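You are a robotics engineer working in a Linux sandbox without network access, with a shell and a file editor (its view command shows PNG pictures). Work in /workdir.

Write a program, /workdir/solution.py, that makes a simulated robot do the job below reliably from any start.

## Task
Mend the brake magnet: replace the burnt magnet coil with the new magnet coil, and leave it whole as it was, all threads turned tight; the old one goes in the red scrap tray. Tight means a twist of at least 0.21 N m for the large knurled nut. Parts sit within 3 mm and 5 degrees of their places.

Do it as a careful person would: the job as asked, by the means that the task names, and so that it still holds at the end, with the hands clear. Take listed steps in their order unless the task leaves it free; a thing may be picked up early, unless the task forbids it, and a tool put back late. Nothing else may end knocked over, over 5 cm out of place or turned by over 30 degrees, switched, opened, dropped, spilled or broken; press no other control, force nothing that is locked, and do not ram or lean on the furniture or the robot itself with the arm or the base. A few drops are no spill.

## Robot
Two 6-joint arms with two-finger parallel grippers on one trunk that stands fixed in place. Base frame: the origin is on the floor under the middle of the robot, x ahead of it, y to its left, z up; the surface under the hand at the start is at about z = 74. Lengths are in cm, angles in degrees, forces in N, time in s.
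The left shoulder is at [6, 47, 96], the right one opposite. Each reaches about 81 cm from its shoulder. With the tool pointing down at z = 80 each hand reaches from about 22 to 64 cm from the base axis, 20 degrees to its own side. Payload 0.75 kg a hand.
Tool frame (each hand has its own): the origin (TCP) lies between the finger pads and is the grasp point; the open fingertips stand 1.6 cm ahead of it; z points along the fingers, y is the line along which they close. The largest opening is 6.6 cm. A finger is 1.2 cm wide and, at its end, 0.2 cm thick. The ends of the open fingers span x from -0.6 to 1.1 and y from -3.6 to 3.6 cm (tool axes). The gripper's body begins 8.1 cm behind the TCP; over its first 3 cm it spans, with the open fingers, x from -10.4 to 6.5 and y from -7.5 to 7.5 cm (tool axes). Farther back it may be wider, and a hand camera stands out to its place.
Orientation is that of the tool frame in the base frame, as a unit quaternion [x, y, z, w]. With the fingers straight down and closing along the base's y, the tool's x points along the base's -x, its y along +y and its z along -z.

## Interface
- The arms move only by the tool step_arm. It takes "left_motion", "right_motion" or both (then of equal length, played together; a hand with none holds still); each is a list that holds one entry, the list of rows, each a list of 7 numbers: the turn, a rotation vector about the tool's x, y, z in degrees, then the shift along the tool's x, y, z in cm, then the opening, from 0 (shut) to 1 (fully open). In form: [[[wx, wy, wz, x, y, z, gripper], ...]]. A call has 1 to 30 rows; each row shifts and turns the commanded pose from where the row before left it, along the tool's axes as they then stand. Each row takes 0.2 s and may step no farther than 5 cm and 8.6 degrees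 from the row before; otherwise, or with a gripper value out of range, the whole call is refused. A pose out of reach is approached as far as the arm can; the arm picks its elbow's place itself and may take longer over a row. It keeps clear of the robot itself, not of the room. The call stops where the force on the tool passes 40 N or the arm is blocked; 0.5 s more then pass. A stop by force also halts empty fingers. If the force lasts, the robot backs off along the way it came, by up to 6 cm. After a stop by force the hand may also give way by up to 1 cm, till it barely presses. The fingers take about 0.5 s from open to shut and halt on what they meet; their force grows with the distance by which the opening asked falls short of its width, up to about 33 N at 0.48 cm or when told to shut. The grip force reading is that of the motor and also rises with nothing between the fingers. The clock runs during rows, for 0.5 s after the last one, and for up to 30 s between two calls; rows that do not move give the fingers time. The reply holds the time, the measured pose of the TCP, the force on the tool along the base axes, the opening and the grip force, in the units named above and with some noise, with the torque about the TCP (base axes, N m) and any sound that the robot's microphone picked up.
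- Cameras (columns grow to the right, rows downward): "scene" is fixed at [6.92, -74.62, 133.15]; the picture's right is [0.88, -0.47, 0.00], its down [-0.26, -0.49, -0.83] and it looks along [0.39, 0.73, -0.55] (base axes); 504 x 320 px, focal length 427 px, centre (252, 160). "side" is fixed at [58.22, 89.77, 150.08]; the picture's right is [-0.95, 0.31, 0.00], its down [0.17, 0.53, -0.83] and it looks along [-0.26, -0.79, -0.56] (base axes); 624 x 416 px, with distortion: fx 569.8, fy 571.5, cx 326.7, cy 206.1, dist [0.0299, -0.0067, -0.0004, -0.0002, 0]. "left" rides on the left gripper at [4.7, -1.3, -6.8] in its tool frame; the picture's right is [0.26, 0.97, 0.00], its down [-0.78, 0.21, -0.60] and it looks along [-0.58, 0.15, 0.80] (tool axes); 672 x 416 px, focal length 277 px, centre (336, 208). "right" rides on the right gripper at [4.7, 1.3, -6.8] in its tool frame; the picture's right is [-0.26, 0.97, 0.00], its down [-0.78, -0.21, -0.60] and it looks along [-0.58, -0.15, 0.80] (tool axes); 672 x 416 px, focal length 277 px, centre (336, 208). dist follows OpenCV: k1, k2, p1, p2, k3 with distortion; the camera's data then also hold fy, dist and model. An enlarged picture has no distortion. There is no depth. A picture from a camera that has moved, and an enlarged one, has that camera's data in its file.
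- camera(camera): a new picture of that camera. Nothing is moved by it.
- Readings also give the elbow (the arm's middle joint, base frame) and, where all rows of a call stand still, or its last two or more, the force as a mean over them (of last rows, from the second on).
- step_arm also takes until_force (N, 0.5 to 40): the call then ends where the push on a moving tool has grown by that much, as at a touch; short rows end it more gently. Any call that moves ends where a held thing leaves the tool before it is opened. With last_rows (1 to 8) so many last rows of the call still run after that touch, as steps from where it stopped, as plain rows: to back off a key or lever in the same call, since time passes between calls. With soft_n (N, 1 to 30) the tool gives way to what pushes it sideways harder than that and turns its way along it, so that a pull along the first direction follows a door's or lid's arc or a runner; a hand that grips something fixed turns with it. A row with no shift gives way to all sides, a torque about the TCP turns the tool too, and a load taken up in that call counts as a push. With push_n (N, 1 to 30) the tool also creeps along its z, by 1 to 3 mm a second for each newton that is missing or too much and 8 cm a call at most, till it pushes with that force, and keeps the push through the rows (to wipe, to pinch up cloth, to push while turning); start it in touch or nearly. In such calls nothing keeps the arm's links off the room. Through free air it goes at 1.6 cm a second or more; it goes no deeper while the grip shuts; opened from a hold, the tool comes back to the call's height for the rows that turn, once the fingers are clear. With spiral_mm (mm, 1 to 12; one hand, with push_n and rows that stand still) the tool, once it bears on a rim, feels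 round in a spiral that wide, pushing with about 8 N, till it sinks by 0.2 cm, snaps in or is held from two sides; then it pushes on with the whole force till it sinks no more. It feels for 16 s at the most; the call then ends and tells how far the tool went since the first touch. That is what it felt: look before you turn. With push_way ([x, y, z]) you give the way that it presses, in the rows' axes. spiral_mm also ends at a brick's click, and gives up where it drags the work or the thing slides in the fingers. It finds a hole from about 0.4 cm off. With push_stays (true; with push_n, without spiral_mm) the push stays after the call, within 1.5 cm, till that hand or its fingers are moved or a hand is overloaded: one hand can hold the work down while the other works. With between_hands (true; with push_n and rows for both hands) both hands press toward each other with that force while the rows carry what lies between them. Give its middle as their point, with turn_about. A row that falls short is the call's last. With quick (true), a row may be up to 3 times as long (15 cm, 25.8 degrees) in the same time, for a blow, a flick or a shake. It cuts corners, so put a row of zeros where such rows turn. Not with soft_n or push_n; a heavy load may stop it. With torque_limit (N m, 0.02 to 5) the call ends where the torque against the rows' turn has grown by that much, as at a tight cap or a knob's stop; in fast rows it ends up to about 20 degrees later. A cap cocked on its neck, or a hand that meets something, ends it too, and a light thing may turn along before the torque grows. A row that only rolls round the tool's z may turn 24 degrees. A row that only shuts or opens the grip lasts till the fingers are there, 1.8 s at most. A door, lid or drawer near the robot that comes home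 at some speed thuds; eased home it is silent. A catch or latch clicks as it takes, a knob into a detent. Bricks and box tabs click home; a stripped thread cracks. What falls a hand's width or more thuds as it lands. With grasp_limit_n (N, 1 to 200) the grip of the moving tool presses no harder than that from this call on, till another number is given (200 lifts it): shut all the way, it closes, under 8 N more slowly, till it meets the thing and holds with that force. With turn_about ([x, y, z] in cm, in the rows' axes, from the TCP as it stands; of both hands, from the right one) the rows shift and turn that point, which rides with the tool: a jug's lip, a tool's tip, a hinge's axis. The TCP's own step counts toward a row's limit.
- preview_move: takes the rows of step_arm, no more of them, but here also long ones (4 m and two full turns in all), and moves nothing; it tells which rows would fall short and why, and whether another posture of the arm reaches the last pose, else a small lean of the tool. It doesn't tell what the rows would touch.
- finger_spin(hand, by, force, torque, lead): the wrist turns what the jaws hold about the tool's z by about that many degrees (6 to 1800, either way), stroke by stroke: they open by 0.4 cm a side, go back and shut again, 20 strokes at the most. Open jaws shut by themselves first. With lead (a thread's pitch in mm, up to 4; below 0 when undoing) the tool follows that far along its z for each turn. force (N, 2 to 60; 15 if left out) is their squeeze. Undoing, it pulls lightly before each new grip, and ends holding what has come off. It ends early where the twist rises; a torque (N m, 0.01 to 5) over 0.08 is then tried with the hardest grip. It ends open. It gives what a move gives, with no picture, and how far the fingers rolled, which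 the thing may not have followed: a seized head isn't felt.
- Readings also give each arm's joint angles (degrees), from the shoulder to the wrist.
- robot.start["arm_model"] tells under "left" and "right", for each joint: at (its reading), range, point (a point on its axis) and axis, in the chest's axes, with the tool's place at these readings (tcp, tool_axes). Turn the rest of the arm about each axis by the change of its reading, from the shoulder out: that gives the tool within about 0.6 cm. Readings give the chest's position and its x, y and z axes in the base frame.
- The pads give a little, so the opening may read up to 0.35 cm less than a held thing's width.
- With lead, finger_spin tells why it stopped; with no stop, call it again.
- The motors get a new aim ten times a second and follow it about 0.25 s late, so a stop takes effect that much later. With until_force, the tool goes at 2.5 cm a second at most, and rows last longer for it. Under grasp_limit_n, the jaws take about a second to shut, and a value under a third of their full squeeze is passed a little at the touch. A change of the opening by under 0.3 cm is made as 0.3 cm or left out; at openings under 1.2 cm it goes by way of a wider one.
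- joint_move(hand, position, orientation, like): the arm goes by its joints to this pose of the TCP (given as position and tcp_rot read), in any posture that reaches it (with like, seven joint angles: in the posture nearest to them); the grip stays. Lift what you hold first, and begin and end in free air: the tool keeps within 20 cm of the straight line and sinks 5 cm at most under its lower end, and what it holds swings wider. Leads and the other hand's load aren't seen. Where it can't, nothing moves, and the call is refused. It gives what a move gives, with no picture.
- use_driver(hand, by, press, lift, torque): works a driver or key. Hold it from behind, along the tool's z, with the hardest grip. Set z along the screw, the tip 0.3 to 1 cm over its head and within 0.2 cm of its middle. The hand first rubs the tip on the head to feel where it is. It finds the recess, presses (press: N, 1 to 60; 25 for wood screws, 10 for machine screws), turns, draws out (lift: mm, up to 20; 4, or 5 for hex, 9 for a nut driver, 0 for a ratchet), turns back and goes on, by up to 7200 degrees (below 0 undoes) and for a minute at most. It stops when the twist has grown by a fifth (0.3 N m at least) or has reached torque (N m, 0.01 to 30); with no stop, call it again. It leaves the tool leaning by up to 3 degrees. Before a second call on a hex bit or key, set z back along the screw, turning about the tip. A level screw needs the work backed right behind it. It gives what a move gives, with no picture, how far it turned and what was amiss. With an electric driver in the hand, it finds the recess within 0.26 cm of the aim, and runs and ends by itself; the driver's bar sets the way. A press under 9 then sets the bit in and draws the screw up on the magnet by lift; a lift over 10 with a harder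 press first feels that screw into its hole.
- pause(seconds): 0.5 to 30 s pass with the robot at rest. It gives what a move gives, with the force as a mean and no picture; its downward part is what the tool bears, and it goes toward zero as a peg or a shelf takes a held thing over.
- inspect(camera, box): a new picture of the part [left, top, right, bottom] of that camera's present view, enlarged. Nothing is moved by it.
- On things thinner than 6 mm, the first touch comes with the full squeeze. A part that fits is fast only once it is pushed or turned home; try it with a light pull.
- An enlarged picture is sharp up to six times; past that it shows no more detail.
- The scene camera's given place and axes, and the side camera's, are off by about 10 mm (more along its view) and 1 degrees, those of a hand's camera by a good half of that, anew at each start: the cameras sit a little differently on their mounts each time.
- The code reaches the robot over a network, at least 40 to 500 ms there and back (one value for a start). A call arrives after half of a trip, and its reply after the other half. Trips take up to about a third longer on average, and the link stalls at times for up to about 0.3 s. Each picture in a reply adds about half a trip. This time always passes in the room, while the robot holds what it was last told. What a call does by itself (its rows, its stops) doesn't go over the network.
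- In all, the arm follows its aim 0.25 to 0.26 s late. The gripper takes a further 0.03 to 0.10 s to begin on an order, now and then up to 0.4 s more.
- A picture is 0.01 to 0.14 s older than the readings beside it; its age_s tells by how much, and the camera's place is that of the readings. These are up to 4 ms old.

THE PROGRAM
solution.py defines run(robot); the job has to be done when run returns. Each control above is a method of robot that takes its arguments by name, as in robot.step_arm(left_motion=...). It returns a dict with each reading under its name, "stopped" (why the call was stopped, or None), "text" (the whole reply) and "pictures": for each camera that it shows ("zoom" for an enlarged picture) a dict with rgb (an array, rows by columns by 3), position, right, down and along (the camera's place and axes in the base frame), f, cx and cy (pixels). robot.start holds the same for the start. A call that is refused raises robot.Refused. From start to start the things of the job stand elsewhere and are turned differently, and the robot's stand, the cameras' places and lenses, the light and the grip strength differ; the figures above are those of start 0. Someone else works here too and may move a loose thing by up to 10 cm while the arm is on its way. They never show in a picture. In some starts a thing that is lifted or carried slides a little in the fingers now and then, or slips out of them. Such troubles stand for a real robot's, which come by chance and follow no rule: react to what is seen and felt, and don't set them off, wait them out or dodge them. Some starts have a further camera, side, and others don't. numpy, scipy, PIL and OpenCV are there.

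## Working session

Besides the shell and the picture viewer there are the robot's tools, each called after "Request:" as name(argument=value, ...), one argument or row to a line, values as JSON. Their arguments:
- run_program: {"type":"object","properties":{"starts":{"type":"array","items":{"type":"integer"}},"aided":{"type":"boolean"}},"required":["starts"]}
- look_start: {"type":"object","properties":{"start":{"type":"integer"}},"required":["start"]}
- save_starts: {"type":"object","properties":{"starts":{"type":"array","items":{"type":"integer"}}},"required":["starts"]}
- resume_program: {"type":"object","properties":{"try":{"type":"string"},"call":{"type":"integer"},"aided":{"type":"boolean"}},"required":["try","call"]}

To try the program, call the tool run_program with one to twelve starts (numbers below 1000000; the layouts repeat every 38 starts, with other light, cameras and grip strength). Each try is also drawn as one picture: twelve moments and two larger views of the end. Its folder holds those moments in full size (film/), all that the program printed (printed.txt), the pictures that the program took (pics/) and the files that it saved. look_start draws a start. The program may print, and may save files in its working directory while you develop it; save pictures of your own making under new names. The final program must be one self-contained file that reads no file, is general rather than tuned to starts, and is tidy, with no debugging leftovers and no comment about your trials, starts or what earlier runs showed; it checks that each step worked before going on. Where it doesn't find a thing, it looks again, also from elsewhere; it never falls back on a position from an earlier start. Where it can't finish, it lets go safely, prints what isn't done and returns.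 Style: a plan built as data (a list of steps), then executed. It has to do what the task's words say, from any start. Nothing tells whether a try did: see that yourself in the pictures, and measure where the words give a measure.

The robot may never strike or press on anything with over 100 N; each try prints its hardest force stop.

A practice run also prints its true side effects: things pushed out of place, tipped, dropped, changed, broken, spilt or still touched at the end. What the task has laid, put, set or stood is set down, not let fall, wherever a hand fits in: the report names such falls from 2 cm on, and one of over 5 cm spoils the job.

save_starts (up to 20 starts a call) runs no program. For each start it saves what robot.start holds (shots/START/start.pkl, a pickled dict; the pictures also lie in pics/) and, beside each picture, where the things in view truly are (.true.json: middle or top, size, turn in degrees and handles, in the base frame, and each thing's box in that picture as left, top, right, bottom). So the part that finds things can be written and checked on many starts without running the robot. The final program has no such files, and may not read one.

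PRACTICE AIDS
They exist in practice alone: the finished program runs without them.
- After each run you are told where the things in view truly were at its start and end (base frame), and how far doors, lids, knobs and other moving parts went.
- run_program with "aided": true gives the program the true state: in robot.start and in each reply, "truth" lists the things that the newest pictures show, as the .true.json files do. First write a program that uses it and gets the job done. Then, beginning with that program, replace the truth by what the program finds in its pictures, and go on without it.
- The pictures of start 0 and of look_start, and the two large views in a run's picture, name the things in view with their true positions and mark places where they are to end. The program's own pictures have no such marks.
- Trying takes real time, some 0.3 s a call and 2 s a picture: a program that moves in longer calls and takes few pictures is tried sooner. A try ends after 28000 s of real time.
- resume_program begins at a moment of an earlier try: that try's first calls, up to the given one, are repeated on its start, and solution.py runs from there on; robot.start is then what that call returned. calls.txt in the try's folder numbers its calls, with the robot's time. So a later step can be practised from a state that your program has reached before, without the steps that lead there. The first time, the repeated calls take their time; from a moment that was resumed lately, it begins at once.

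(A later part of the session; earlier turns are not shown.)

```bash
cd /workdir && cat src/h_work.py
```

```text
# ---------------------------------------------------------------- the work

STROKE = 2 * MOST_TWIST
STROKE_RISE = PITCH * STROKE / (2 * np.pi)
TIGHT = 0.36  # N m; well over what is asked, as the reading holds some friction


class Job(Scene):
    def move(self, part, place):
        """Brings a part to a place, leg by leg, and starts again from where it is after any trouble."""
        troubled = False
        for _ in range(14):
            try:
                if troubled:
                    self.recover(part)
                troubled = False
                leg = Planner(self, part).next_leg(place)
                if self.take(leg):
                    self.put(leg.arm, leg.place, leg.spot)
                    if leg.place is place and part not in self.strays:
                        return
            except Trouble as trouble:
                print(f"Trying again: {trouble}")
                troubled = True
        raise Trouble(f"the {part.name} did not get to its place")

    def recover(self, part):
        """Gets the hands empty, and finds the part anew unless it was set down for that."""
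        near = self.active.tool[:2, 3]
        if self.let_go():
            return
        self.active.doubt_offsets()
        frame = self.at[FRAME][:2, 3]
        if norm(near - frame) < 12:
            self.approach(self.active, FRAME, tool_pose((*frame, BENCH_Z + 14), self.active.bearing(frame)))
        self.forget(part)
        self.find(part, near)

    def let_go(self):
        """Sets down what a hand holds, else opens it; tells whether something was set down."""
        arm = next((arm for arm in self.arms if arm.held), self.active)
        self.use(arm)
        if not arm.loaded:
            self.release(arm)
            return False
        self.bench.chart(self.known())
        self.put(arm, BENCH, self.bench.free_spot([arm], arm.tool[:2, 3]))
        return True

    # ------------------------------------------------------------ taking and putting

    def take(self, leg):
        """Grips a part and lifts it clear; tells False where it first had to be found elsewhere."""
        def grasp(height=0.0):
            return lifted(self.pose_of(part) @ leg.turn, height) @ inv(leg.hold)

        arm, part, base = leg.arm, leg.part, self.base_of(leg.part)
        if not self.approach(arm, base, grasp()):
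            return False
        clear = max(3, part.points(self.pose_of(part))[:, 2].max() + 0.7 - moved(grasp(), (0, 0, TIP))[2])
        arm.grip = leg.pinch.opening / FULL_OPENING
        arm.go(grasp(clear))
        self.sight(arm, base)
        arm.settle(grasp(clear), 0.25)
        if base is FRAME and part is NUT:
            self.unscrew(arm)
        elif norm(arm.settle(grasp(), 0.1)) > 0.5:
            raise Trouble(f"the fingers do not get round the {part.name}")
        else:
            arm.set_opening(0)
        if not arm.grips(leg.pinch):
            raise Trouble(f"the fingers missed the {part.name}")
        arm.held, arm.pinch, arm.hold = part, leg.pinch, leg.hold
        start, rise = arm.tool, 2
        if base is FRAME or part in self.strays:
            rise = max(1, BENCH_Z + STUD_TOP + 1.2 - part.points(start @ leg.hold)[:, 2].min())
        self.forget(part)
        arm.go(*(lifted(start, height) for height in np.linspace(0.3, rise, 4)), pace=1, learn=False)
        arm.settle(lifted(start, rise), 0.5, tries=2)
        self.check_grip(arm)
        return True

    def put(self, arm, place, spot):
        """Brings the held part to its place, lets go and checks that it is there."""
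        def aim():
            effort, at = planner.putting(arm, arm.pinch, arm.hold, place, spot)
            if effort > BARRED and place is not BENCH:
                raise Trouble(f"the {part.name} can't be brought to the {place.name} as it is held")
            return at

        part, planner = arm.held, Planner(self, arm.held)
        rise = STUD_TOP - part.seat if place is FRAME else 0
        if place is not BENCH and not any(self.approach(arm, place, lifted(aim(), rise) @ inv(arm.hold))
                                          for _ in range(3)):
            raise Trouble(f"the {place.name} does not stay in its place")
        if place is FRAME:
            self.mount(arm, part, yaw_of(aim()) - yaw_of(self.at[FRAME]))
        else:
            self.set_down(arm, part, aim)

    def set_down(self, arm, part, aim):
        """Leaves the held part on a level top, at the pose that aim gives for the present hold."""
        for _ in range(2):
            at, before = aim(), arm.hold
            arm.travel(lifted(at, 3.5) @ inv(before))
            with suppress(Trouble):
                self.check_hold(arm.look(part.points(arm.tool @ before)))
            self.check_grip(arm)
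            if norm(turn_of(arm.hold @ inv(before))) < 10 * DEG:
                break
        arm.settle(lifted(at, 0.8) @ inv(arm.hold), 0.3, tries=3)
        if not self.lower(arm, at @ inv(arm.hold), 0.3, wriggle=()) and self.shortfall(arm, at) > 1:
            self.bench.clutter[norm(GRID - at[:2, 3], axis=-1) < 3] = self.shortfall(arm, at)
        left = arm.tool @ arm.hold
        self.release(arm)
        if tilt_of(at) > DEG:
            self.find(part, at[:2, 3])
        else:
            self.at[part] = upright(*left[:2, 3], at[2, 3], yaw_of(left))
            self.sight(arm, part)

    def mount(self, arm, part, turn):
        """Lines the held part up over the stud and brings it home."""
        def goal(height):
            off_axis = norm(moved(arm.hold, part.middle)[:2]) if part is NUT else 0
            if np.pi - tilt_of(arm.hold) > part.most_lean or off_axis > 0.45:
                raise Trouble(f"the {part.name} sits askew in the fingers")
            return lifted(spun(self.at[FRAME], turn), height) @ inv(arm.hold)

        arm.go(goal(STUD_TOP + 1.5))
        if part is NUT:
            back = MOST_TWIST + arm.twist
            arm.roll(-back, 0)
            turn += back
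        depths = np.linspace(STUD_TOP - 0.35, part.seat, 3 if part is PLATE else 5)
        for _ in range(4):
            arm.settle(goal(STUD_TOP + 0.8), 0.2)
            self.sight(arm, FRAME)
            arm.settle(goal(STUD_TOP + 0.25), 0.05)
            if (self.screw_on(arm, goal(STUD_TOP)) if part is NUT
                    else all(self.lower(arm, goal(depth), 0.18) for depth in depths)):
                break
            arm.go(lifted(arm.tool, 0.5), goal(STUD_TOP + 1.5), pace=1, learn=False)
            arm.go(arm.beside(goal(STUD_TOP)))
            self.sight(arm, FRAME)
            arm.go(goal(STUD_TOP + 1.5))
        else:
            raise Trouble(f"the {part.name} does not go onto the stud")
        self.seated[part] = part.seat
        self.release(arm)
        self.check_seat(arm, part)

    def shortfall(self, arm, at):
        """How far the held part is above a pose."""
        return (arm.tool @ arm.hold)[2, 3] - at[2, 3]

    def lower(self, arm, goal, within, wriggle=(0.12, 0.22, 0.32)):
        """Lowers the held part till it is as deep as the goal, feeling round where it catches."""
        def short():
            return self.shortfall(arm, goal @ arm.hold) > within

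        arm.go(lifted(goal, -0.2), pace=0.6, learn=False)
        if short():
            arm.go(lifted(goal, -0.45), learn=False)
        for radius in wriggle:
            if short():
                at = lifted(goal, -0.4 - radius) @ arm.hold
                arm.go(*(pose((*radius * heading(angle), 0)) @ spun(at, 10 * DEG * radius * np.sin(1.5 * angle))
                         @ inv(arm.hold) for angle in np.arange(16) * np.pi / 4), lifted(goal, -0.3), learn=False)
        self.check_grip(arm)
        return not short()

    def release(self, arm):
        arm.held = None
        arm.set_opening(arm.opening + 1.7)
        arm.go(lifted(arm.tool, 2.5), lifted(arm.tool, 5.5), pace=1.5)

    # ------------------------------------------------------------ the thread

    def regrip(self, arm, twist):
        """Opens, rolls to a twist and centres on the nut, keeping the fingertips well over the plate."""
        pinch = NUT.pinches[0]
        arm.roll(twist - arm.twist, pinch.width + 1.3, rise=0.8)
        position = moved(self.at[FRAME], np.add(pinch.point, (0, 0, max(self.seated[NUT], NUT.seat + 0.35))))
        miss = arm.settle(tool_pose(position, yaw_of(arm.tool) + np.pi), 0.15, slack=0.2)
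        if norm(miss[:2]) > 0.45 or miss[2] > 0.7:
            raise Trouble("the fingers do not get round the nut")

    def comes_off(self, arm):
        """Pulls on the nut till it either follows or resists."""
        start = arm.tool
        for pull in (0.7, 1.3, 1.9, 2.5):
            arm.go(lifted(start, pull), learn=False)
            rise = arm.tool[2, 3] - start[2, 3]
            if rise > 0.6:
                return True
            if rise < 0.25 and arm.pull > 13:
                break
        arm.go(start, learn=False)
        return False

    def unscrew(self, arm):
        for _ in range(16):
            self.regrip(arm, MOST_TWIST)
            arm.roll(-STROKE, 0)
            if not arm.grips(NUT.pinches[0]):
                raise Trouble("the nut is not in the fingers")
            self.seated[NUT] = min(self.seated[NUT] + STROKE_RISE, STUD_TOP)
            if self.seated[NUT] > STUD_TOP - 0.25 and self.comes_off(arm):
                return
        raise Trouble("the nut does not come off")

    def screw_on(self, arm, goal):
        """Starts the nut on its thread and turns it tight; tells False where the thread didn't take."""
        arm.go(lifted(goal, -0.35), pace=0.6, learn=False)
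        arm.roll(STROKE, 0)
        self.check_grip(arm)
        if self.comes_off(arm):
            arm.roll(-STROKE, 0)
            return False
        arm.held, self.seated[NUT] = None, STUD_TOP - 0.15
        for _ in range(16):
            self.seated[NUT] = max(self.seated[NUT] - STROKE_RISE, NUT.seat)
            self.regrip(arm, -MOST_TWIST)
            if arm.roll(STROKE - 60 * DEG * (self.seated[NUT] < NUT.seat + 0.1), 0, torque_limit=0.16):
                break
            if not arm.grips(NUT.pinches[0]):
                raise Trouble("the nut is not in the fingers")
        for _ in range(12):
            if arm.twist > MOST_TWIST:
                self.regrip(arm, 0)
            arm.roll(5 * DEG, 0)
            arm.play([STILL] * 4)
            if arm.torque > TIGHT:
                return True
        raise Trouble("the nut does not get tight")


PLAN = [
    ("look over the bench", Job.survey),
    ("take off the nut", Job.move, NUT, BENCH),
    ("take off the yoke plate", Job.move, PLATE, BENCH),
    ("put the burnt coil in the scrap tray", Job.move, BURNT_COIL, TRAY),
    ("fit the new coil", Job.move, NEW_COIL, FRAME),
    ("refit the yoke plate", Job.move, PLATE, FRAME),
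    ("screw the nut on tight", Job.move, NUT, FRAME),
    ("take the hands clear", Job.withdraw),
]


def run(robot):
    job = Job(robot)
    for index, (title, action, *arguments) in enumerate(PLAN):
        try:
            action(job, *arguments)
        except (Trouble, Missing, robot.Refused) as reason:
            print(f"Stopped: {reason}. Not done: " + "; ".join(step[0] for step in PLAN[index:]))
            for last_act in (job.let_go, job.withdraw):
                with suppress(Trouble, Missing, robot.Refused):
                    last_act()
            return
        print("Done:", title)
```

```bash
cd /workdir && cat src/e_view.py src/f_scene.py
```

```text
# ---------------------------------------------------------------- finding things on the bench

CELL = 0.5
GRID = np.stack(np.mgrid[8:80:CELL, -60:60:CELL], -1)
LEVELS = np.arange(0, 30, CELL)
SURE, LIKELY = 0.55, 0.4  # shares of a part's edges that must be found: anywhere, or where it is expected
ENOUGH_POINTS = 60  # along its edges, to tell whether a part is where it is expected


def mean_around(values, inner, outer):
    """For each cell of a map, the mean over a ring round it."""
    distance = np.hypot(*np.mgrid[-12:12.1:CELL, -12:12.1:CELL])
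    ring = (distance >= inner) & (distance < outer)
    return cv2.filter2D(values.astype(float), -1, ring / max(ring.sum(), 1))


class View:
    """A hand camera's picture, with the arm's posture at the time."""

    def __init__(self, arm, picture):
        self.arm, self.picture, self.joints = arm, picture, arm.joints
        self.hiding = [(arm.held.shapes, inv(arm.mount) @ arm.hold)] if arm.held else []
        if arm.bench_colour is None:
            pixels, shown = self.level(0)
            colours = picture.colours(pixels[shown & (abs(GRID - (40, 0)) < (14, 45)).all(-1).ravel()])
            blueness = colours[:, 1] - colours[:, 0]
            arm.bench_colour = np.median(colours[blueness > np.percentile(blueness, 90) - 0.15], 0)

    def camera(self, change=0):
        return self.arm.forward(self.joints + self.arm.offsets + change) @ self.arm.mount

    def along(self, point, z, change=0):
        """Where the line of sight to a point is at the height z, were the arm's offsets changed."""
        camera = self.camera(change)
        way = camera[:3, :3] @ moved(inv(self.camera()), point)
        return camera[:3, 3] + way * (z - camera[2, 3]) / way[2]

    def level(self, height):
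        """The pixels of the grid's cells at a height over the bench, and which of them are in view."""
        cells = GRID.reshape(-1, 2)
        points = moved(inv(self.camera()), np.c_[cells, np.full(len(cells), BENCH_Z + height)])
        pixels = self.picture.project(points)
        return pixels, self.picture.shows(pixels) & (points[:, 2] > 1)

    def likeness(self, pixels, colour):
        off = (self.picture.colours(pixels) - self.arm.bench_colour - colour[0]) / colour[1]
        return np.exp(-(off ** 2).sum(1) / 2)

    def from_above(self, colour, height=0.0):
        """A map of where a colour shows, were it at that height."""
        pixels, shown = self.level(height)
        return (shown * self.likeness(pixels, colour)).reshape(GRID.shape[:2])

    def leads(self, part, lift, weight=1.0):
        """Points where the part's top, or a patch of its side's colour, seems to show: (score, point)."""
        (_, top, top_colour), (*_, side_colour) = part.rings[0], part.rings[-1]
        found = []
        for colour, height, bore in ((top_colour, top, 0.3 * part.round), (side_colour, part.middle[2], 0)):
            likeness = self.from_above(colour, lift + height)
            hole, face, around = (mean_around(likeness, *np.multiply(ring, part.size))
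                                  for ring in ((0, bore), (1.4 * bore, 0.85), (1.15, 1.55)))
            score = face * (1 - 0.9 * hole) * (1 - 0.7 * around) * weight
            peaks = (score == ndimage.maximum_filter(score, int(3 * part.size / CELL))) & (score > 0.08)
            found += [(s, self.along((*place, BENCH_Z + lift + height), BENCH_Z + lift + part.middle[2]))
                      for s, place in zip(score[peaks], GRID[peaks])]
        return [(score, point) for score, point in found
                if not any(better > score and norm(point - other) < part.size for better, other in found)]

    def fit_placed(self, stack, near, spread, loose=False, others=(), fresh=False):
        """Fits parts that stand on each other near a pose, and the arm's offsets with them.

        stack lists (part, height). spread is that of the place and of the yaw, and with loose that of the
        height and the tilt too. A fresh pose was read from this very picture, so it follows the offsets.
        """
        def where(x):
            centre = self.along(middle, middle[2] + x[8], x[:6] * fresh) + (x[6], x[7], 0)
            return pose(centre, x[9:]) @ pose(-middle) @ near

        top, lift = stack[-1]
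        middle = moved(near, np.add(top.middle, (0, 0, lift)))
        (shift, turn), (rise, tilt) = spread, spread if loose else (0.04, 0.05 * DEG)
        covariance = np.diag(np.r_[[0.06 * DEG] * 3, [0.15 * DEG] * 3, shift, shift, rise, tilt, tilt, turn] ** 2)
        covariance[:6, :6] += self.arm.offsets_covariance
        others = self.hiding + [(part.shapes, inv(self.camera()) @ at) for part, at in others]
        fit = Fit(self.picture, lambda x: inv(self.camera(x[:6])) @ where(x), covariance,
                  [(part.shapes, pose((0, 0, height))) for part, height in stack], others).solve()
        fit.pose, fit.loose = where(fit.x * np.r_[[1] * 8, [loose] * 3, 1]), loose
        return self.judged(fit, stack[0][0], strict=fresh)

    def fit_near(self, part, near, pivot, spread):
        """Fits a part near a pose in the camera's frame; spread is along and about the axes of the pivot."""
        fit = Fit(self.picture, lambda x: pivot @ pose(x[:3], x[3:]) @ inv(pivot) @ near,
                  np.diag(np.square(spread)), [(part.shapes, np.eye(4))]).solve()
        fit.pose = fit.place(fit.x)
        return self.judged(fit, part)

    def judged(self, fit, part, strict=False):
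        """Gives a fit its merit: the share of edges found, if enough are in view and the colours agree."""
        place = fit.place(fit.x)
        hiding = [(shapes, place @ at) for shapes, at in fit.bodies] + list(fit.others)
        coloured = []
        for colour in {ring[2] for ring in part.rings}:
            rings = [rim(radius, z) for radius, z, own in part.rings if own == colour]
            pixels = visible_edges(self.picture, place, [(rings, np.eye(4))], hiding)[1]
            if len(pixels) > 12:
                coloured.append(np.percentile(self.likeness(pixels, colour), 70) > 0.12)
        enough, agree = (45 * part.size, all) if strict else (ENOUGH_POINTS, any)
        fit.merit = fit.match * min(1, fit.points / enough) * agree(coloured or [True])
        return fit

    def search(self, stack, point, anyhow, others=()):
        """The best fit of a stack of parts in line with a point: standing on the bench, or lying anyhow."""
        (base, _), (top, lift) = stack[0], stack[-1]
        fits = []
        for height, tilt in product((0, 1.5, 7.5), base.rests) if anyhow else [(0, 0)]:
            for yaw in range(0, 1 if base.round and tilt % 180 == 0 else 360, 30):
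                near = upright(0, 0, BENCH_Z + height, yaw * DEG) @ base.resting(tilt)
                middle = moved(near, np.add(top.middle, (0, 0, lift)))
                near = pose(self.along(point, middle[2]) - middle) @ near
                spread = 0.6 + 0.2 * top.size, 10 * DEG
                fits.append(self.fit_placed(stack, near, spread, height > 0, others, fresh=True))
        return max(fits, key=lambda fit: fit.merit - 0.06 * fit.loose)

    def adopt(self, fit):
        """Takes over the arm's offsets from a fit of placed parts; returns their pose."""
        self.arm.offsets, self.arm.offsets_covariance = self.arm.offsets + fit.x[:6], fit.covariance[:6, :6]
        return fit.pose


def relief(things):
    """A map of the heights over the bench of some things, given as (part, pose)."""
    above = np.c_[GRID.reshape(-1, 2), np.full(GRID.size // 2, BENCH_Z + 30)]
    heights = np.zeros(len(above))
    for part, at in things:
        start = moved(inv(at), above)
        way = np.tile(np.array([1e-4, 2e-4, -1]) @ at[:3, :3], (len(start), 1))
        for shape in part.shapes:
            with np.errstate(all="ignore"):
                enter, leave = shape.span(start, way)
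            top = np.where(enter < leave, 30 - enter, 0)
            if part is TRAY:
                top[(abs(start[:, :2]) < shape.high[:2] - 0.8).all(1)] = TRAY_FLOOR
            heights = np.maximum(heights, top)
    return heights.reshape(GRID.shape[:2])


def bare_top(views):
    """A map of where the bench's top shows."""
    bare = np.max([view.from_above(BARE) for view in views], 0) > 0.3
    patches, _ = ndimage.label(ndimage.binary_opening(ndimage.binary_closing(bare), iterations=2))
    sizes = np.bincount(patches.ravel())
    return (patches > 0) & (sizes[patches] > sizes[1:].max(initial=0) / 5)


class Bench:
    """What room there is on the bench, from views that show its bare top."""

    def __init__(self, views, known):
        bare = bare_top(views)
        top = np.zeros(bare.shape, np.uint8)
        cv2.fillConvexPoly(top, cv2.convexHull(cv2.findNonZero(bare.astype(np.uint8))), 1)
        self.inset = ndimage.distance_transform_edt(np.pad(top, 1), CELL)[1:-1, 1:-1]
        bare |= ndimage.distance_transform_edt(relief(known) == 0, CELL) < 2.5
        # Whatever else hides the top is taken to rise steeply from its outline.
        depth = ndimage.distance_transform_edt(~bare, CELL)
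        self.clutter = (2 + 2.7 * depth) * (~bare & (self.inset > 2))
        self.chart(known)

    def chart(self, known):
        """Maps the heights, and the distance from anything in the space over the bench."""
        self.heights = np.maximum(self.clutter, relief(known))
        self.gaps = ndimage.distance_transform_edt(LEVELS >= self.heights[..., None], CELL)

    def cramp(self, tools, opening):
        """How much the open hand lacks of a fair gap to things, at some tool poses."""
        lack = 0
        for points, least, fair in ((both_sides(FINGER, opening), 0.1, 1.5), (both_sides(PALM), 1.2, 4)):
            points = points.reshape(-1, 3) @ tools[:, :3, :3].transpose(0, 2, 1) + tools[:, None, :3, 3]
            cells = ((points - (*GRID[0, 0], BENCH_Z)) / CELL).T
            gap = ndimage.map_coordinates(self.gaps, cells, order=1, mode="nearest").min(0)
            over = (CELL * cells[2] - ndimage.map_coordinates(self.heights, cells[:2], order=0, mode="nearest")).min(0)
            lack = lack + 3 * np.maximum(fair - gap, 0) + (over < least) * (20 + 20 * np.minimum(least - over, 3))
        return lack

    def free_spot(self, arms, near):
        """A roomy place on the bench within reach of some arms."""
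        gap = (self.gaps - 0.4 * LEVELS)[..., LEVELS <= 10].min(-1)
        score = np.minimum(gap, 9) + np.minimum(gap, 4) + 0.4 * np.minimum(self.inset, 9)
        score -= 0.05 * norm(GRID - near, axis=-1)
        for arm in arms:
            distance = norm(GRID - arm.shoulder[:2], axis=-1)
            score -= np.interp(distance, (0, 30, 56, 65, 165), (30, 0, 0, 3.6, 540))
        usable = (gap > 3.5) & (self.inset > 5.5) & (norm(GRID, axis=-1) > 26)
        if not usable.any():
            raise Trouble("there is no free place on the bench")
        return upright(*GRID[usable][score[usable].argmax()], BENCH_Z)


# ---------------------------------------------------------------- what is where

BENCH = "bench"
LOOKOUTS = [(27, 34, 106, 0, 0), (32, 9, 108, 0, 3), (33, 20, 107, -80, 0), (38, 22, 107, 0, 8), (42, 2, 108, 0, 0),
            (36, 40, 106, 0, 5), (32, 30, 106, 45, 0)]  # the left hand's x, y, z, yaw and lean
FARTHEST = 70  # from a shoulder to a thing that can be worked on


class Scene:
    """Keeps track of the things, by looking with the hands."""

    def __init__(self, robot):
        self.arms = []
        self.arms += [Arm(robot, name, self.arms) for name in ("left", "right")]
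        self.arms.sort(key=lambda arm: arm.side * arm.tool[1, 3])
        self.active = self.bench = None
        self.seated = {part: part.seat for part in (BURNT_COIL, PLATE, NUT)}  # heights on the stud, from below
        self.at = {}  # poses of the other things
        self.strays = {}  # parts that don't stand on the bench, and whether their height is uncertain

    def base_of(self, part):
        return FRAME if part in self.seated else part

    def stack(self, base):
        return [(base, 0.0)] + (list(self.seated.items()) if base is FRAME else [])

    def pose_of(self, part):
        return lifted(self.at[FRAME], self.seated[part]) if part in self.seated else self.at[part]

    def known(self, *without):
        return [(part, lifted(at, height)) for base, at in self.at.items() for part, height in self.stack(base)
                if part not in without]

    def in_front(self, thing):
        """The things that may hide some of a thing."""
        return [] if thing is FRAME else self.known(thing, TRAY)

    def forget(self, part):
        for table in (self.seated, self.at, self.strays):
            table.pop(part, None)

    def lookout(self, arm, index):
        x, y, z, yaw, lean = LOOKOUTS[index]
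        return tool_pose((x, y * arm.side, z), yaw * arm.side * DEG, lean * DEG)

    def use(self, arm):
        """Clears the other arm out of the way."""
        if self.active not in (None, arm):
            self.withdraw()
        self.active = arm

    def withdraw(self):
        rest = self.lookout(self.active, 0)
        if norm(self.active.tool[:3, 3] - rest[:3, 3]) > 4:
            self.active.travel(rest)

    def confirm(self, view, thing, spread):
        """Refines a thing's pose; tells whether it is where it is expected, or None where too little of it shows."""
        fit = view.fit_placed(self.stack(thing), self.at[thing], spread, self.strays.get(thing, False),
                              self.in_front(thing))
        if fit.merit > LIKELY:
            self.at[thing] = view.adopt(fit)
            return True
        return None if fit.points < ENOUGH_POINTS else False

    def spot(self, view, thing, point, anyhow=False):
        """Tells whether the view shows a thing in line with a point, and notes how it lies."""
        fit = view.search(self.stack(thing), point, anyhow, self.in_front(thing))
        twins = [at for part, at in self.known(thing) if part.shapes is thing.shapes]
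        if fit.merit < SURE or any(norm(moved(at - fit.pose, thing.middle)) < 3 for at in twins):
            return False
        self.forget(thing)
        self.at[thing] = view.adopt(fit)
        if fit.loose or tilt_of(fit.pose) > DEG:
            on_frame = inv(self.at[FRAME]) @ fit.pose
            askew = max(tilt_of(on_frame), 0 if thing.round else abs(yaw_of(on_frame)))
            if norm(on_frame[:2, 3]) < 0.45 and askew < 8 * DEG:
                self.forget(thing)
                self.seated[thing] = np.clip(on_frame[2, 3], thing.seat, STUD_TOP)
            else:
                self.strays[thing] = fit.loose
        return True

    def leads(self, views, thing, weight):
        """The likeliest points for a thing in some views: (view, point)."""
        weight = weight * np.any([norm(GRID - arm.shoulder[:2], axis=-1) < FARTHEST for arm in self.arms], 0)
        leads = [(score, view, point) for view in views for score, point in view.leads(*self.stack(thing)[-1], weight)]
        return [lead[1:] for lead in sorted(leads, key=lambda lead: -lead[0])[:3]]

    def spot_in(self, views, thing, weight):
        return any(self.spot(view, thing, point) for view, point in self.leads(views, thing, weight))

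    def vantages(self, near):
        """Where to look from: three sides of a place, then all over the bench."""
        arm = self.active
        for turn in (0, 100 * DEG, -100 * DEG):
            yaw = arm.bearing(near) + turn
            yield arm, tool_pose((*(near - 4 * heading(yaw)), BENCH_Z + 21), yaw)
        for arm in sorted(self.arms, key=lambda other: other is not arm):
            for index in range(len(LOOKOUTS)):
                yield arm, self.lookout(arm, index)

    def find(self, thing, near):
        """Looks for a thing from one place after another, and closely at whatever might be it."""
        top = self.stack(thing)[-1][0]
        weight = np.interp(norm(GRID - near, axis=-1), (10, 30), (1, 0.5))
        if self.bench:
            weight[self.bench.clutter > 0] *= 0.3
        for arm, tool in self.vantages(near):
            self.use(arm)
            arm.travel(tool)
            points = [point for _, point in self.leads([arm.look()], thing, weight)]
            if FRAME in self.at and thing is not TRAY:
                points.insert(1, moved(self.at[FRAME], np.add(top.middle, (0, 0, top.seat))))
            for point in points:
                view = arm.look(point + (thing.size + 2) * np.r_[np.eye(3), -np.eye(3)])
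                if self.spot(view, thing, point, anyhow=bool(thing.pinches)):
                    return
        raise Missing(f"the {thing.name} is nowhere to be seen")

    def survey(self):
        """Looks over the bench with both hands, calibrating them on the things of the job."""
        def amid_bare_top(thing):
            return np.clip(4 * mean_around(bare_top(views), thing.size + 1.5, thing.size + 4.5) - 0.6, 0, 1)

        views = []
        for indices, arm in product(([0], [1, 2]), self.arms):
            self.use(arm)
            for index in indices:
                arm.travel(self.lookout(arm, index))
                views.append(arm.look())
        near = self.active.tool[:2, 3]
        if self.spot_in(views, FRAME, amid_bare_top(FRAME)):
            near = self.at[FRAME][:2, 3]
            for view in views:
                self.spot_in([view], FRAME, norm(GRID - near, axis=-1) < 10)
        self.use(min(self.arms, key=lambda arm: norm(arm.shoulder[:2] - near)))
        for thing in (FRAME, TRAY, NEW_COIL):
            if thing is FRAME or not self.spot_in(views, thing, amid_bare_top(thing)):
                self.find(thing, near)
            for view in views[::-1]:
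                self.confirm(view, thing, (0.7, 3 * DEG))
        self.bench = Bench(views, self.known())

    def approach(self, arm, thing, tool):
        """Backs off from a tool pose at a thing and looks; tells whether it is still there, else finds it anew."""
        self.use(arm)
        backed_off = half_leaning(tool) @ pose((1.5, 0, min(-4, tool[2, 3] - BENCH_Z - 15)))
        arm.travel(arm.beside(tool) if arm.held and thing is FRAME else backed_off)
        view = arm.look()
        self.check_hold(view)
        if self.confirm(view, thing, (1.0, 3 * DEG)):
            return True
        arm.doubt_offsets()
        self.find(thing, self.at[thing][:2, 3])
        return False

    def sight(self, arm, thing):
        """A close look at a thing under the hand, and at what the hand holds."""
        around = [thing.points(self.at[thing])] + ([arm.held.points(arm.tool @ arm.hold)] if arm.held else [])
        view = arm.look(np.vstack(around))
        self.check_hold(view)
        if self.confirm(view, thing, (0.2, 1.5 * DEG)) is False:
            raise Trouble(f"the {thing.name} is not where it was")
        return view

    def check_hold(self, view):
        """Measures how the held part sits in the fingers, in which it may have slid or swung."""
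        arm, part = view.arm, view.arm.held
        if not part:
            return
        self.check_grip(arm)
        pad = pose(arm.pinch.pad)
        pivot, spread = inv(arm.mount) @ pad, np.array([0.2, 0.05, 0.2, 0.6 * DEG, 2.5 * DEG, 0.6 * DEG])
        fits = [view.fit_near(part, pivot @ pose(turn=(0, swing * DEG, 0)) @ inv(pad) @ arm.hold, pivot, slack * spread)
                for slack, swing in ((1, 0), (3, 0), (3, -20), (3, 20), (3, -40), (3, 40))]
        fit = max(fits, key=lambda fit: fit.merit + 0.07 * (fit is fits[0]))
        if fit.merit < LIKELY:
            raise Trouble(f"the {part.name} sits badly in the fingers")
        arm.hold, view.hiding = arm.mount @ fit.pose, [(part.shapes, fit.pose)]

    def check_grip(self, arm):
        if not arm.loaded:
            raise Trouble(f"the {arm.held.name} is not in the fingers")

    def check_seat(self, arm, part):
        view = self.sight(arm, FRAME)
        near = inv(view.camera()) @ self.pose_of(part)
        fit = view.fit_near(part, near, near, [0.08, 0.08, 0.4, 3 * DEG, 3 * DEG, 2 * DEG])
        if fit.merit < LIKELY or norm(fit.x[:3]) > 0.3 or norm(fit.x[3:]) > 5 * DEG:
            raise Trouble(f"the {part.name} does not sit right")
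```

```bash
cd /workdir && cat src/g_plan.py src/y_dev.py build.sh pr.sh cl.py
```

```text
# ---------------------------------------------------------------- planning a move

DETOUR = 12  # the effort that a stop on the bench is worth
TILT_EFFORTS = {0: 0, 12: 5, 24: 10, 78: 42, 90: 40, 102: 42}  # of leaving a part to right itself, or on its side


@dataclass
class Leg:
    """One carry of a part by one arm."""
    arm: Arm
    part: Part
    pinch: Pinch
    hold: np.ndarray  # the part's pose in the tool frame
    turn: np.ndarray  # a turn of the part that leaves it as it is, and from which that hold counts
    place: object
    spot: np.ndarray = None  # a pose on the bench, if that is the place


def spins(degrees):
    return np.array([upright(0, 0, 0, angle * DEG) for angle in degrees])


class Planner:
    """Chooses arms, grips and places for a part, by the effort that they take."""

    def __init__(self, scene, part):
        self.scene, self.part = scene, part
        self.source = FRAME if part in scene.seated else BENCH
        scene.bench.chart(scene.known(part))

    def grips(self, at_frame):
        """The ways to grip the part: (pinch, hold)."""
        part = self.part
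        if at_frame:
            pinches, leans = part.pinches[:1], np.arange(0, 0.85 * part.most_lean, 7 * DEG)
        else:
            pinches, leans = part.pinches, np.arange(-180, 180, 7.5) * DEG
        return [(pinch, pinch.hold(yaw, lean)) for pinch in pinches
                for yaw in ([0] if part.round and not pinch.by_ends else [0, np.pi])
                for lean in ([0] if pinch.by_ends else leans)]

    def efforts(self, arm, pinch, hold, poses, place):
        tools = poses @ inv(hold)
        if place is FRAME:
            return arm.strain(tools, STUD_TOP + 0.4 - self.part.seat, self.part.weight)
        one_finger_low = np.maximum(abs(tools[:, 2, 1]) - 0.15, 0)
        return (arm.strain(tools, 3, self.part.weight) + self.scene.bench.cramp(tools, pinch.opening)
                + 100 * one_finger_low + self.part.pinches.index(pinch))

    def taking(self, arm, pinch, hold):
        """The least effort to take the part with a grip, and the turn that gives it."""
        part = self.part
        turns = spins(ANY_TURN if part.round and self.source is BENCH else part.play)
        if part.two_sided and part in self.scene.strays:
            turns = np.r_[turns, pose(np.multiply(part.middle, 2), (np.pi, 0, 0)) @ turns]
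        efforts = self.efforts(arm, pinch, hold, self.scene.pose_of(part) @ turns, self.source)
        return efforts.min(), turns[efforts.argmin()]

    def putting(self, arm, pinch, hold, place, spot=None):
        """The least effort to put the part in a place with a grip, and its pose there."""
        part, extra = self.part, 0
        if place is FRAME:
            poses = lifted(self.scene.at[FRAME], part.seat) @ spins(part.play)
        elif place is TRAY:
            poses = lifted(self.scene.at[TRAY], TRAY_FLOOR) @ spins(ANY_TURN)
        else:
            tilts = {side * tilt for tilt in TILT_EFFORTS for side in (-1, 1) if tilt < 45 or 90 in part.rests}
            poses = np.concatenate([spot @ spins(ANY_TURN) @ part.resting(tilt) for tilt in tilts])
            extra = np.repeat([TILT_EFFORTS[abs(tilt)] for tilt in tilts], len(ANY_TURN))
        efforts = self.efforts(arm, pinch, hold, poses, place) + extra
        return efforts.min(), poses[efforts.argmin()]

    def table(self, effort, grips, *arguments):
        return np.array([[effort(arm, *grip, *arguments)[0] for grip in grips] for arm in self.scene.arms])

    def best(self, efforts, grips, *destination):
        row, column = np.unravel_index(efforts.argmin(), efforts.shape)
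        if efforts.min() > 1.5 * BARRED:
            raise Trouble(f"no hand gets at the {self.part.name}")
        arm, grip = self.scene.arms[row], grips[column]
        return Leg(arm, self.part, *grip, self.taking(arm, *grip)[1], *destination)

    def to_bench(self, *next_arm):
        """A leg to a free spot that suits the arm that takes the part, and the next one."""
        grips = self.grips(self.source is FRAME)
        takes = self.table(self.taking, grips)
        taker, fair = self.scene.arms[takes.min(1).argmin()], takes.min(0) < takes.min() + 60
        spot = self.scene.bench.free_spot({taker, *next_arm}, self.scene.at[FRAME][:2, 3])
        grips = list(compress(grips, fair))
        return self.best(takes[:, fair] + self.table(self.putting, grips, BENCH, spot), grips, BENCH, spot)

    def next_leg(self, place):
        """Straight to the place where that is easy enough, else by way of the bench."""
        if place is BENCH:
            return self.to_bench()
        grips = self.grips(FRAME in (self.source, place))
        takes, puts = self.table(self.taking, grips), self.table(self.putting, grips, place)
        stray, seated = self.part in self.scene.strays, self.source is FRAME
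        detour = (takes.min() if seated else min(takes.min(), DETOUR)) + DETOUR + puts.min()
        if stray or detour < (takes + puts).min():
            leg = self.to_bench(self.scene.arms[puts.min(1).argmin()])
            if stray or seated or norm((leg.spot - self.scene.at[self.part])[:2, 3]) > 5:
                return leg
        return self.best(takes + puts, grips, place)


# ---------------------------------------------------------------- dev wrapper
import pickle as _pickle, traceback as _tb, builtins as _bi
np.set_printoptions(precision=2, suppress=True, linewidth=200, sign=' ')
RESUME = globals().get('RESUME')
_quiet = [False]; _key = []
def print(*a, **k):
    if not _quiet[0]:
        _bi.print(*a, **k); t = ' '.join(map(str, a))
        if t.startswith(('Trying', 'Stopped', '   [', '   REF')) or 'twists' in t: _key.append(t)
class _Logger:
    def __init__(s, robot):
        s._r = robot; s.Refused = robot.Refused; s.old = []
        s.start = robot.start
        if RESUME:
            s.old = _pickle.load(open(f'/workdir/runs/{RESUME[0]}/log.pkl', 'rb'))[:RESUME[1] + 1]; s.start = s.old[0][2]; _quiet[0] = True
        s.log = [('start', {}, s.start)]; s.truth = {t['name']: t for t in s.start.get('truth', [])}
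    def __getattr__(s, name):
        def call(**k):
            if len(s.log) < len(s.old):
                n, _, r = s.old[len(s.log)]
                assert n == name, f'replay diverged at {len(s.log)}: {n} vs {name}'
                s.log.append(s.old[len(s.log)]); s.truth.update({t['name']: t for t in r.get('truth', [])})
                _quiet[0] = len(s.log) < len(s.old)
                if 'refused' in r: raise s.Refused(r['refused'])
                return r
            try: r = getattr(s._r, name)(**k)
            except s.Refused as e:
                s.log.append((name, k, {'refused': str(e)})); print('   REFUSED', name, e); raise
            s.log.append((name, k, r)); s.truth.update({t['name']: t for t in r.get('truth', [])})
            extra = [l for l in r.get('text', '').split('\n') if not l.startswith(('time:', 'stops so far', 'left_', 'right_', 'chest', 'left joints', 'right joints', 'taken')) and 'it has an f' not in l]
            if extra or r.get('stopped'): print(f'   [{len(s.log)-1} {name} t={r.get("time")}]', (r.get('stopped') or '')[:90], [e[:150] for e in extra if e != r.get('stopped')])
            return r
        return call
_L = [None]
_NAMES = {'magnet frame': 'brake magnet frame', 'scrap tray': 'red scrap tray', 'knurled nut': 'large knurled nut', 'yoke plate': 'yoke plate', 'new coil': 'new magnet coil', 'burnt coil': 'burnt magnet coil'}
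def _now():
    lg = _L[0]; return f'{len(lg.log)-1}@{next((e[2]["time"] for e in lg.log[::-1] if "time" in e[2]), 0):.0f}'
def _hook(cls, name, text):
    f = getattr(cls, name, None)
    if f is None: return
    def g(*a, **k):
        try: r = f(*a, **k)
        except Trouble as e:
            if not getattr(e, 'said', 0): e.said = 1; print(_now(), '!!', name, e)
            raise
        t = text(r, *a)
        if t: print(_now(), name, t)
        return r
    setattr(cls, name, g)
def _rel(j, a):
    if not a.held: return ''
    m = inv(j.at[FRAME]) @ a.tool @ a.hold
    return f'rel {m[:3,3]} tilt {tilt_of(m)/DEG:.1f} yaw {yaw_of(m)/DEG:.1f}'
def _true(p):
    t = _L[0].truth.get(_NAMES[p.name]); return f'T{t["centre"]} {t["yaw"]} {t["tilt"]}' if t else ''
if 'Job' in globals():
    _fit = [None]
    _j = View.judged
    def _s(v, f, *a, **k): _fit[0] = f; return _j(v, f, *a, **k)
    View.judged = _s
    _se = View.search
    def _s2(v, *a): _fit[0] = f = _se(v, *a); return f
    View.search = _s2
    _m = lambda: f'm{_fit[0].match:.2f}/{_fit[0].merit:.2f}/{_fit[0].points}'
    _ps = lambda j, b: f'{moved(j.pose_of(b), b.middle if b is not FRAME else (0,0,0))} y{yaw_of(j.pose_of(b))/DEG:.1f} t{tilt_of(j.pose_of(b))/DEG:.0f}' + (f' STRAY {j.strays[b]}' if b in j.strays else f' SEATED {j.seated[b]:.2f}' if b in j.seated else '')
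    _hook(Scene, 'confirm', lambda r, j, v, b, *a: f'{b.name} {v.arm.name[0]} {r} {_m()} {_ps(j, b)} {_true(b)}' if j.bench or (not r and _fit[0].points > 60) else '')
    _hook(Scene, 'spot', lambda r, j, v, b, p, *t: f'{b.name} {v.arm.name[0]} {r} {_m()} ' + (f'{_ps(j, b)} {_true(b)}' if r else f'at {p} {_true(b)}'))
    _lean = lambda h: np.arctan2(h[0, 2], -h[2, 2]) / DEG
    _hook(Scene, 'check_hold', lambda r, j, v: v.arm.held and f'{v.arm.hold[:3,3]} lean {_lean(v.arm.hold):.1f} {_rel(j, v.arm)} {_true(v.arm.held)}')
    _hook(Planner, 'next_leg', lambda r, j, pl: f'===== {r.part.name} > {getattr(r.place, "name", r.place)} {r.arm.name} pinch {r.part.pinches.index(r.pinch)} lean {_lean(r.hold):.0f} turn {yaw_of(r.turn)/DEG:.0f} efforts {j.taking(r.arm, r.pinch, r.hold)[0]:.1f} {j.putting(r.arm, r.pinch, r.hold, r.place, r.spot)[0]:.1f} tilt {tilt_of(j.putting(r.arm, r.pinch, r.hold, r.place, r.spot)[1])/DEG:.0f} {"" if r.spot is None else r.spot[:2,3]}')
    _hook(Job, 'lower', lambda r, j, a, g, *x: f'{r} to {(g@a.hold)[2,3]-74:.2f} {_rel(j, a)}')
    _hook(Scene, 'check_seat', lambda r, j, a, p: f'{_m()} {_fit[0].x[:3]} {_fit[0].x[3:]/DEG} {_true(p)}')
    _hook(Job, 'screw_on', lambda r, j, a, g: f'{r} twists ' + str(np.array([-e[2][a.name + '_ft_torque'][2] for e in _L[0].log[-13::2] if a.name + '_ft_torque' in e[2]])))
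    _hook(Arm, 'draw_in', lambda r, a: f'{a.tool[:3,3]} q {a.joints/DEG} burden {a.burden(a.tool, 5):.0f}')
    _hook(Job, 'comes_off', lambda r, j, a: f'{r} z {a.tool[2,3]:.2f}')
    _hook(Arm, 'settle', lambda r, a, g, w, *x: f'{w} miss {r}' if w <= .05 or norm(r[:2]) > w or abs(r[2]) > w + .15 else '')
_run = run
def run(robot):
    lg = _L[0] = _Logger(robot)
    try: _run(lg)
    except Exception: open('crash.txt', 'w').write(_tb.format_exc()); _key.append('CRASH ' + _tb.format_exc()[-180:])
    finally:
        _pickle.dump(lg.log, open('log.pkl', 'wb'))
        _bi.print(' ' * 600)
        for l in _key[-6:]: _bi.print(l[:200])
#!/bin/bash
cd /workdir
case "$1" in
 final) cat src/[a-h]_*.py > solution.py;;
 dev) cat src/[a-h]_*.py src/y_dev.py > solution.py;;
 *) cat src/[a-h]_*.py "$1" src/y_dev.py > solution.py;;
esac
python3 -m py_compile solution.py
#!/bin/bash
# pr.sh run_start from to : printed lines whose call number is in range
awk -v lo=${2:-0} -v hi=${3:-99999} '{ if (match($0,/^[0-9]+@/)) n=substr($0,1,RLENGTH-1)+0; else if (match($0,/^   \[[0-9]+/)) n=substr($0,5,RLENGTH-4)+0; if ($0 ~ /^ *$/) exit; if (n>=lo && n<=hi) print }' /workdir/runs/$1/printed.txt | grep -v "\]  \['stops so far" | cut -c1-${4:-190}
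# cl.py run hand lo hi : raw per-call readings (no replay)
import pickle,glob,sys,numpy as np
run,h,lo,hi=sys.argv[1],sys.argv[2],int(sys.argv[3]),int(sys.argv[4])
log=pickle.load(open(sorted(glob.glob(f'/workdir/runs/*{run}'))[-1]+'/log.pkl','rb'))
for i in range(lo,min(hi+1,len(log))):
    n,k,r=log[i]
    if h+'_motion' not in k: continue
    m=np.array(k[h+'_motion'][0]);q=r[h+'_joint angles']
    print(i,f't{r["time"]:.0f} n{len(m)} roll {m[:,2].sum():.0f} dz {m[:,5].sum():.2f} g{m[-1,6]:.2f}','q',*[f'{x:.1f}' for x in q[:2]+q[3:]],'p',*r[h+'_position'],'F',*[round(x) for x in r[h+'_force']],'Tz',r[h+'_ft_torque'][2],'w',r[h+'_gripper_width'],(r['stopped'] or '')[15:75])
```

```bash
cd /workdir && ls runs | tail -8; ./pr.sh 027_start11 170 310 170
```

```text
026_start11
026_start18
026_start35
026_start37
027_start11
027_start18
027_start35
027_start37
170@332 settle 0.05 miss [ 0.03  0.02  0.09]
175@347 lower False to 9.15 rel [-0.15 -0.4   9.54] tilt 0.7 yaw -0.4
178@350 check_hold [-0.15  0.03  2.04] lean -7.3 rel [  0.01   6.07  11.03] tilt 0.7 yaw -0.0 T[42.7, 9.5, 85.6] -38.0 0
178@350 confirm magnet frame l True m0.59/0.59/323 [ 45.14   2.58  74.  ] y50.9 t0 T[46.3, 4.2, 78.7] -39.0 0
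181@354 check_hold [-0.16  0.03  2.04] lean -7.4 rel [ 0.03 -0.02 10.36] tilt 0.7 yaw 0.2 T[47.4, 5.5, 84.8] -38.0 1
181@354 confirm magnet frame l True m0.90/0.90/78 [ 45.06   2.45  74.  ] y51.1 t0 T[46.3, 4.2, 78.7] -39.0 0
187@362 settle 0.05 miss [-0.   -0.1   0.13]
192@377 lower False to 9.15 rel [-0.07 -0.3   9.58] tilt 0.8 yaw -0.3
195@380 check_hold [-0.16  0.04  2.04] lean -7.3 rel [-0.17  5.99 11.17] tilt 0.3 yaw 0.0 T[42.4, 8.9, 85.7] -38.0 1
195@380 confirm magnet frame l True m0.64/0.64/304 [ 45.19   2.55  74.  ] y50.8 t0 T[46.3, 4.2, 78.7] -39.0 0
198@385 check_hold [-0.15  0.03  2.03] lean -7.1 rel [-0.01  0.08 10.15] tilt 0.4 yaw -0.0 T[47.3, 5.5, 84.6] -38.0 0
198@385 confirm magnet frame l True m0.85/0.85/80 [ 45.07   2.46  74.  ] y51.2 t0 T[46.3, 4.2, 78.7] -39.0 0
204@392 settle 0.05 miss [-0.01  0.07 -0.17]
206@395 lower True to 9.15 rel [ 0.06 -0.11  9.01] tilt 0.4 yaw 0.2
207@396 lower True to 8.27 rel [ 0.09 -0.05  8.42] tilt 0.4 yaw -0.0
212@411 lower False to 7.38 rel [ 0.02 -0.13  7.72] tilt 0.5 yaw -0.0
215@414 check_hold [-0.14  0.04  2.1 ] lean -7.8 rel [-0.14  6.05 11.21] tilt 0.5 yaw 0.3 T[42.3, 9.0, 85.5] -38.0 1
215@414 confirm magnet frame l True m0.64/0.64/307 [ 45.2    2.54  74.  ] y50.8 t0 T[46.3, 4.2, 78.7] -39.0 0
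218@419 check_hold [-0.14  0.03  2.11] lean -7.5 rel [-0.11  0.15 10.16] tilt 0.5 yaw 0.0 T[47.2, 5.4, 84.5] -38.0 0
218@419 confirm magnet frame l True m0.91/0.91/80 [ 45.19   2.66  74.  ] y50.6 t0 T[46.3, 4.2, 78.7] -39.0 0
222@424 settle 0.05 miss [ 0.03 -0.02  0.04]
227@439 lower False to 9.15 rel [ 0.01 -0.24  9.91] tilt 1.0 yaw 0.1
230@442 check_hold [-0.14  0.04  2.1 ] lean -7.4 rel [  0.18   6.11  11.31] tilt 0.2 yaw 0.3 T[42.7, 9.5, 85.8] -38.0 0
230@442 confirm magnet frame l True m0.64/0.64/328 [ 45.15   2.58  74.  ] y50.7 t0 T[46.3, 4.2, 78.7] -39.0 0
Trying again: the yoke plate does not go onto the stud
233@452 check_hold [-0.11  0.01  2.07] lean -3.3 rel [ 36.24  20.54   3.71] tilt 4.3 yaw 129.7 T[50.5, 45.2, 77.8] 91.0 4
236@456 lower True to 0.00 rel [ 36.07  20.43   0.26] tilt 0.4 yaw 129.0
239@459 confirm yoke plate l True m0.81/0.81/129 [ 50.53  43.37  74.52] y179.5 t0 T[50.4, 45.0, 74.5] 90.0 0
239@459 next_leg ===== yoke plate > magnet frame left pinch 0 lean -14 turn 0 efforts 1.4 7.6 tilt 0 
241@462 confirm yoke plate l True m0.90/0.90/190 [ 50.32  43.28  74.52] y179.4 t0 T[50.4, 45.0, 74.5] 90.0 0
243@464 confirm yoke plate l True m0.79/0.79/131 [ 50.35  43.45  74.52] y179.6 t0 T[50.4, 45.0, 74.5] 90.0 0
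   [247 step_arm t=473.9] stopped in row 12 (left hand): the held thing left the tool; the commanded pose is now the []
Trying again: stopped in row 12 (left hand): the held thing left the tool
252@479 spot yoke plate l True m0.74/0.74/233 [ 47.71  30.5   76.47] y118.4 t27 STRAY True T[48.5, 32.8, 76.9] 24.0 28
252@479 next_leg ===== yoke plate > bench left pinch 0 lean -7 turn 0 efforts 14.9 0.6 tilt 0 [ 50.5  43.5]
254@493 confirm yoke plate l True m0.91/0.91/178 [ 47.82  30.61  76.7 ] y118.5 t27 STRAY True T[48.5, 32.8, 76.9] 24.0 28
256@495 confirm yoke plate l True m0.74/0.74/145 [ 47.84  30.66  76.66] y118.3 t26 STRAY True T[48.5, 32.8, 76.9] 24.0 28
262@507 check_hold [ 0.01  0.01  1.88] lean -8.7 rel [ 35.93  20.72   3.75] tilt 1.2 yaw 129.1 T[50.2, 45.5, 78.2] 90.0 2
264@511 lower True to 0.00 rel [ 36.08  20.52   0.16] tilt 0.2 yaw 129.2
267@514 confirm yoke plate l True m0.84/0.84/107 [ 50.53  43.41  74.52] y179.7 t0 T[50.4, 45.5, 74.5] 90.0 0
267@514 next_leg ===== yoke plate > magnet frame left pinch 0 lean -14 turn 0 efforts 1.4 7.6 tilt 0 
269@517 confirm yoke plate l True m0.92/0.92/190 [ 50.41  43.28  74.52] y179.4 t0 T[50.4, 45.5, 74.5] 90.0 0
271@520 confirm yoke plate l True m0.76/0.76/134 [ 50.37  43.43  74.52] y179.4 t0 T[50.4, 45.5, 74.5] 90.0 0
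277@532 check_hold [-0.17  0.04  2.1 ] lean -13.5 rel [  0.02   5.91  11.52] tilt 0.4 yaw -0.6 T[43.1, 9.5, 86.3] -39.0 0
277@532 confirm magnet frame l True m0.58/0.58/268 [ 44.76   2.14  74.  ] y49.6 t0 T[46.3, 4.2, 78.7] -39.0 0
280@536 check_hold [-0.13 -0.01  2.03] lean -13.9 rel [ 0.16 -0.04 10.5 ] tilt 0.6 yaw 0.0 T[47.4, 5.5, 85.1] -38.0 1
280@536 confirm magnet frame l True m0.93/0.45/29 [ 44.84   2.07  74.  ] y49.6 t0 T[46.3, 4.2, 78.7] -39.0 0
286@544 settle 0.05 miss [ 0.04 -0.04 -0.1 ]
291@559 lower False to 9.15 rel [-0.02 -0.13  9.53] tilt 0.6 yaw 0.1
294@562 check_hold [-0.15 -0.01  2.05] lean -14.0 rel [  0.01   6.05  11.07] tilt 0.4 yaw 0.0 T[42.7, 9.1, 85.6] -39.0 1
294@562 confirm magnet frame l True m0.64/0.64/267 [ 44.76   2.17  74.  ] y50.0 t0 T[46.3, 4.2, 78.7] -39.0 0
297@566 check_hold [-0.15 -0.    2.06] lean -14.0 rel [ 0.11 -0.03 10.39] tilt 0.1 yaw 0.4 T[47.5, 5.5, 84.8] -38.0 0
297@566 confirm magnet frame l True m0.73/0.48/40 [ 44.74   2.16  74.  ] y49.8 t0 T[46.3, 4.2, 78.7] -39.0 0
303@573 settle 0.05 miss [-0.11  0.09 -0.4 ]
304@575 lower True to 9.15 rel [ 0.01  0.05  8.97] tilt 0.1 yaw 0.2
305@576 lower True to 8.27 rel [ 0.02 -0.01  8.37] tilt 0.1 yaw 0.4
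306@577 lower True to 7.38 rel [ 0.03 -0.02  7.46] tilt 0.1 yaw 0.2
309@581 confirm magnet frame l True m0.61/0.61/291 [ 44.68   2.16  74.  ] y49.7 t0 T[46.3, 4.2, 78.7] -39.0 0
309@581 check_seat m0.73/0.73/106 [-0.04 -0.04 -0.07] [ 0.34  0.75  0.11] T[47.4, 5.4, 81.8] -38.0 0
Done: refit the yoke plate
309@581 next_leg ===== knurled nut > magnet frame left pinch 0 lean -0 turn 0 efforts 0.1 9.9 tilt 0 
```

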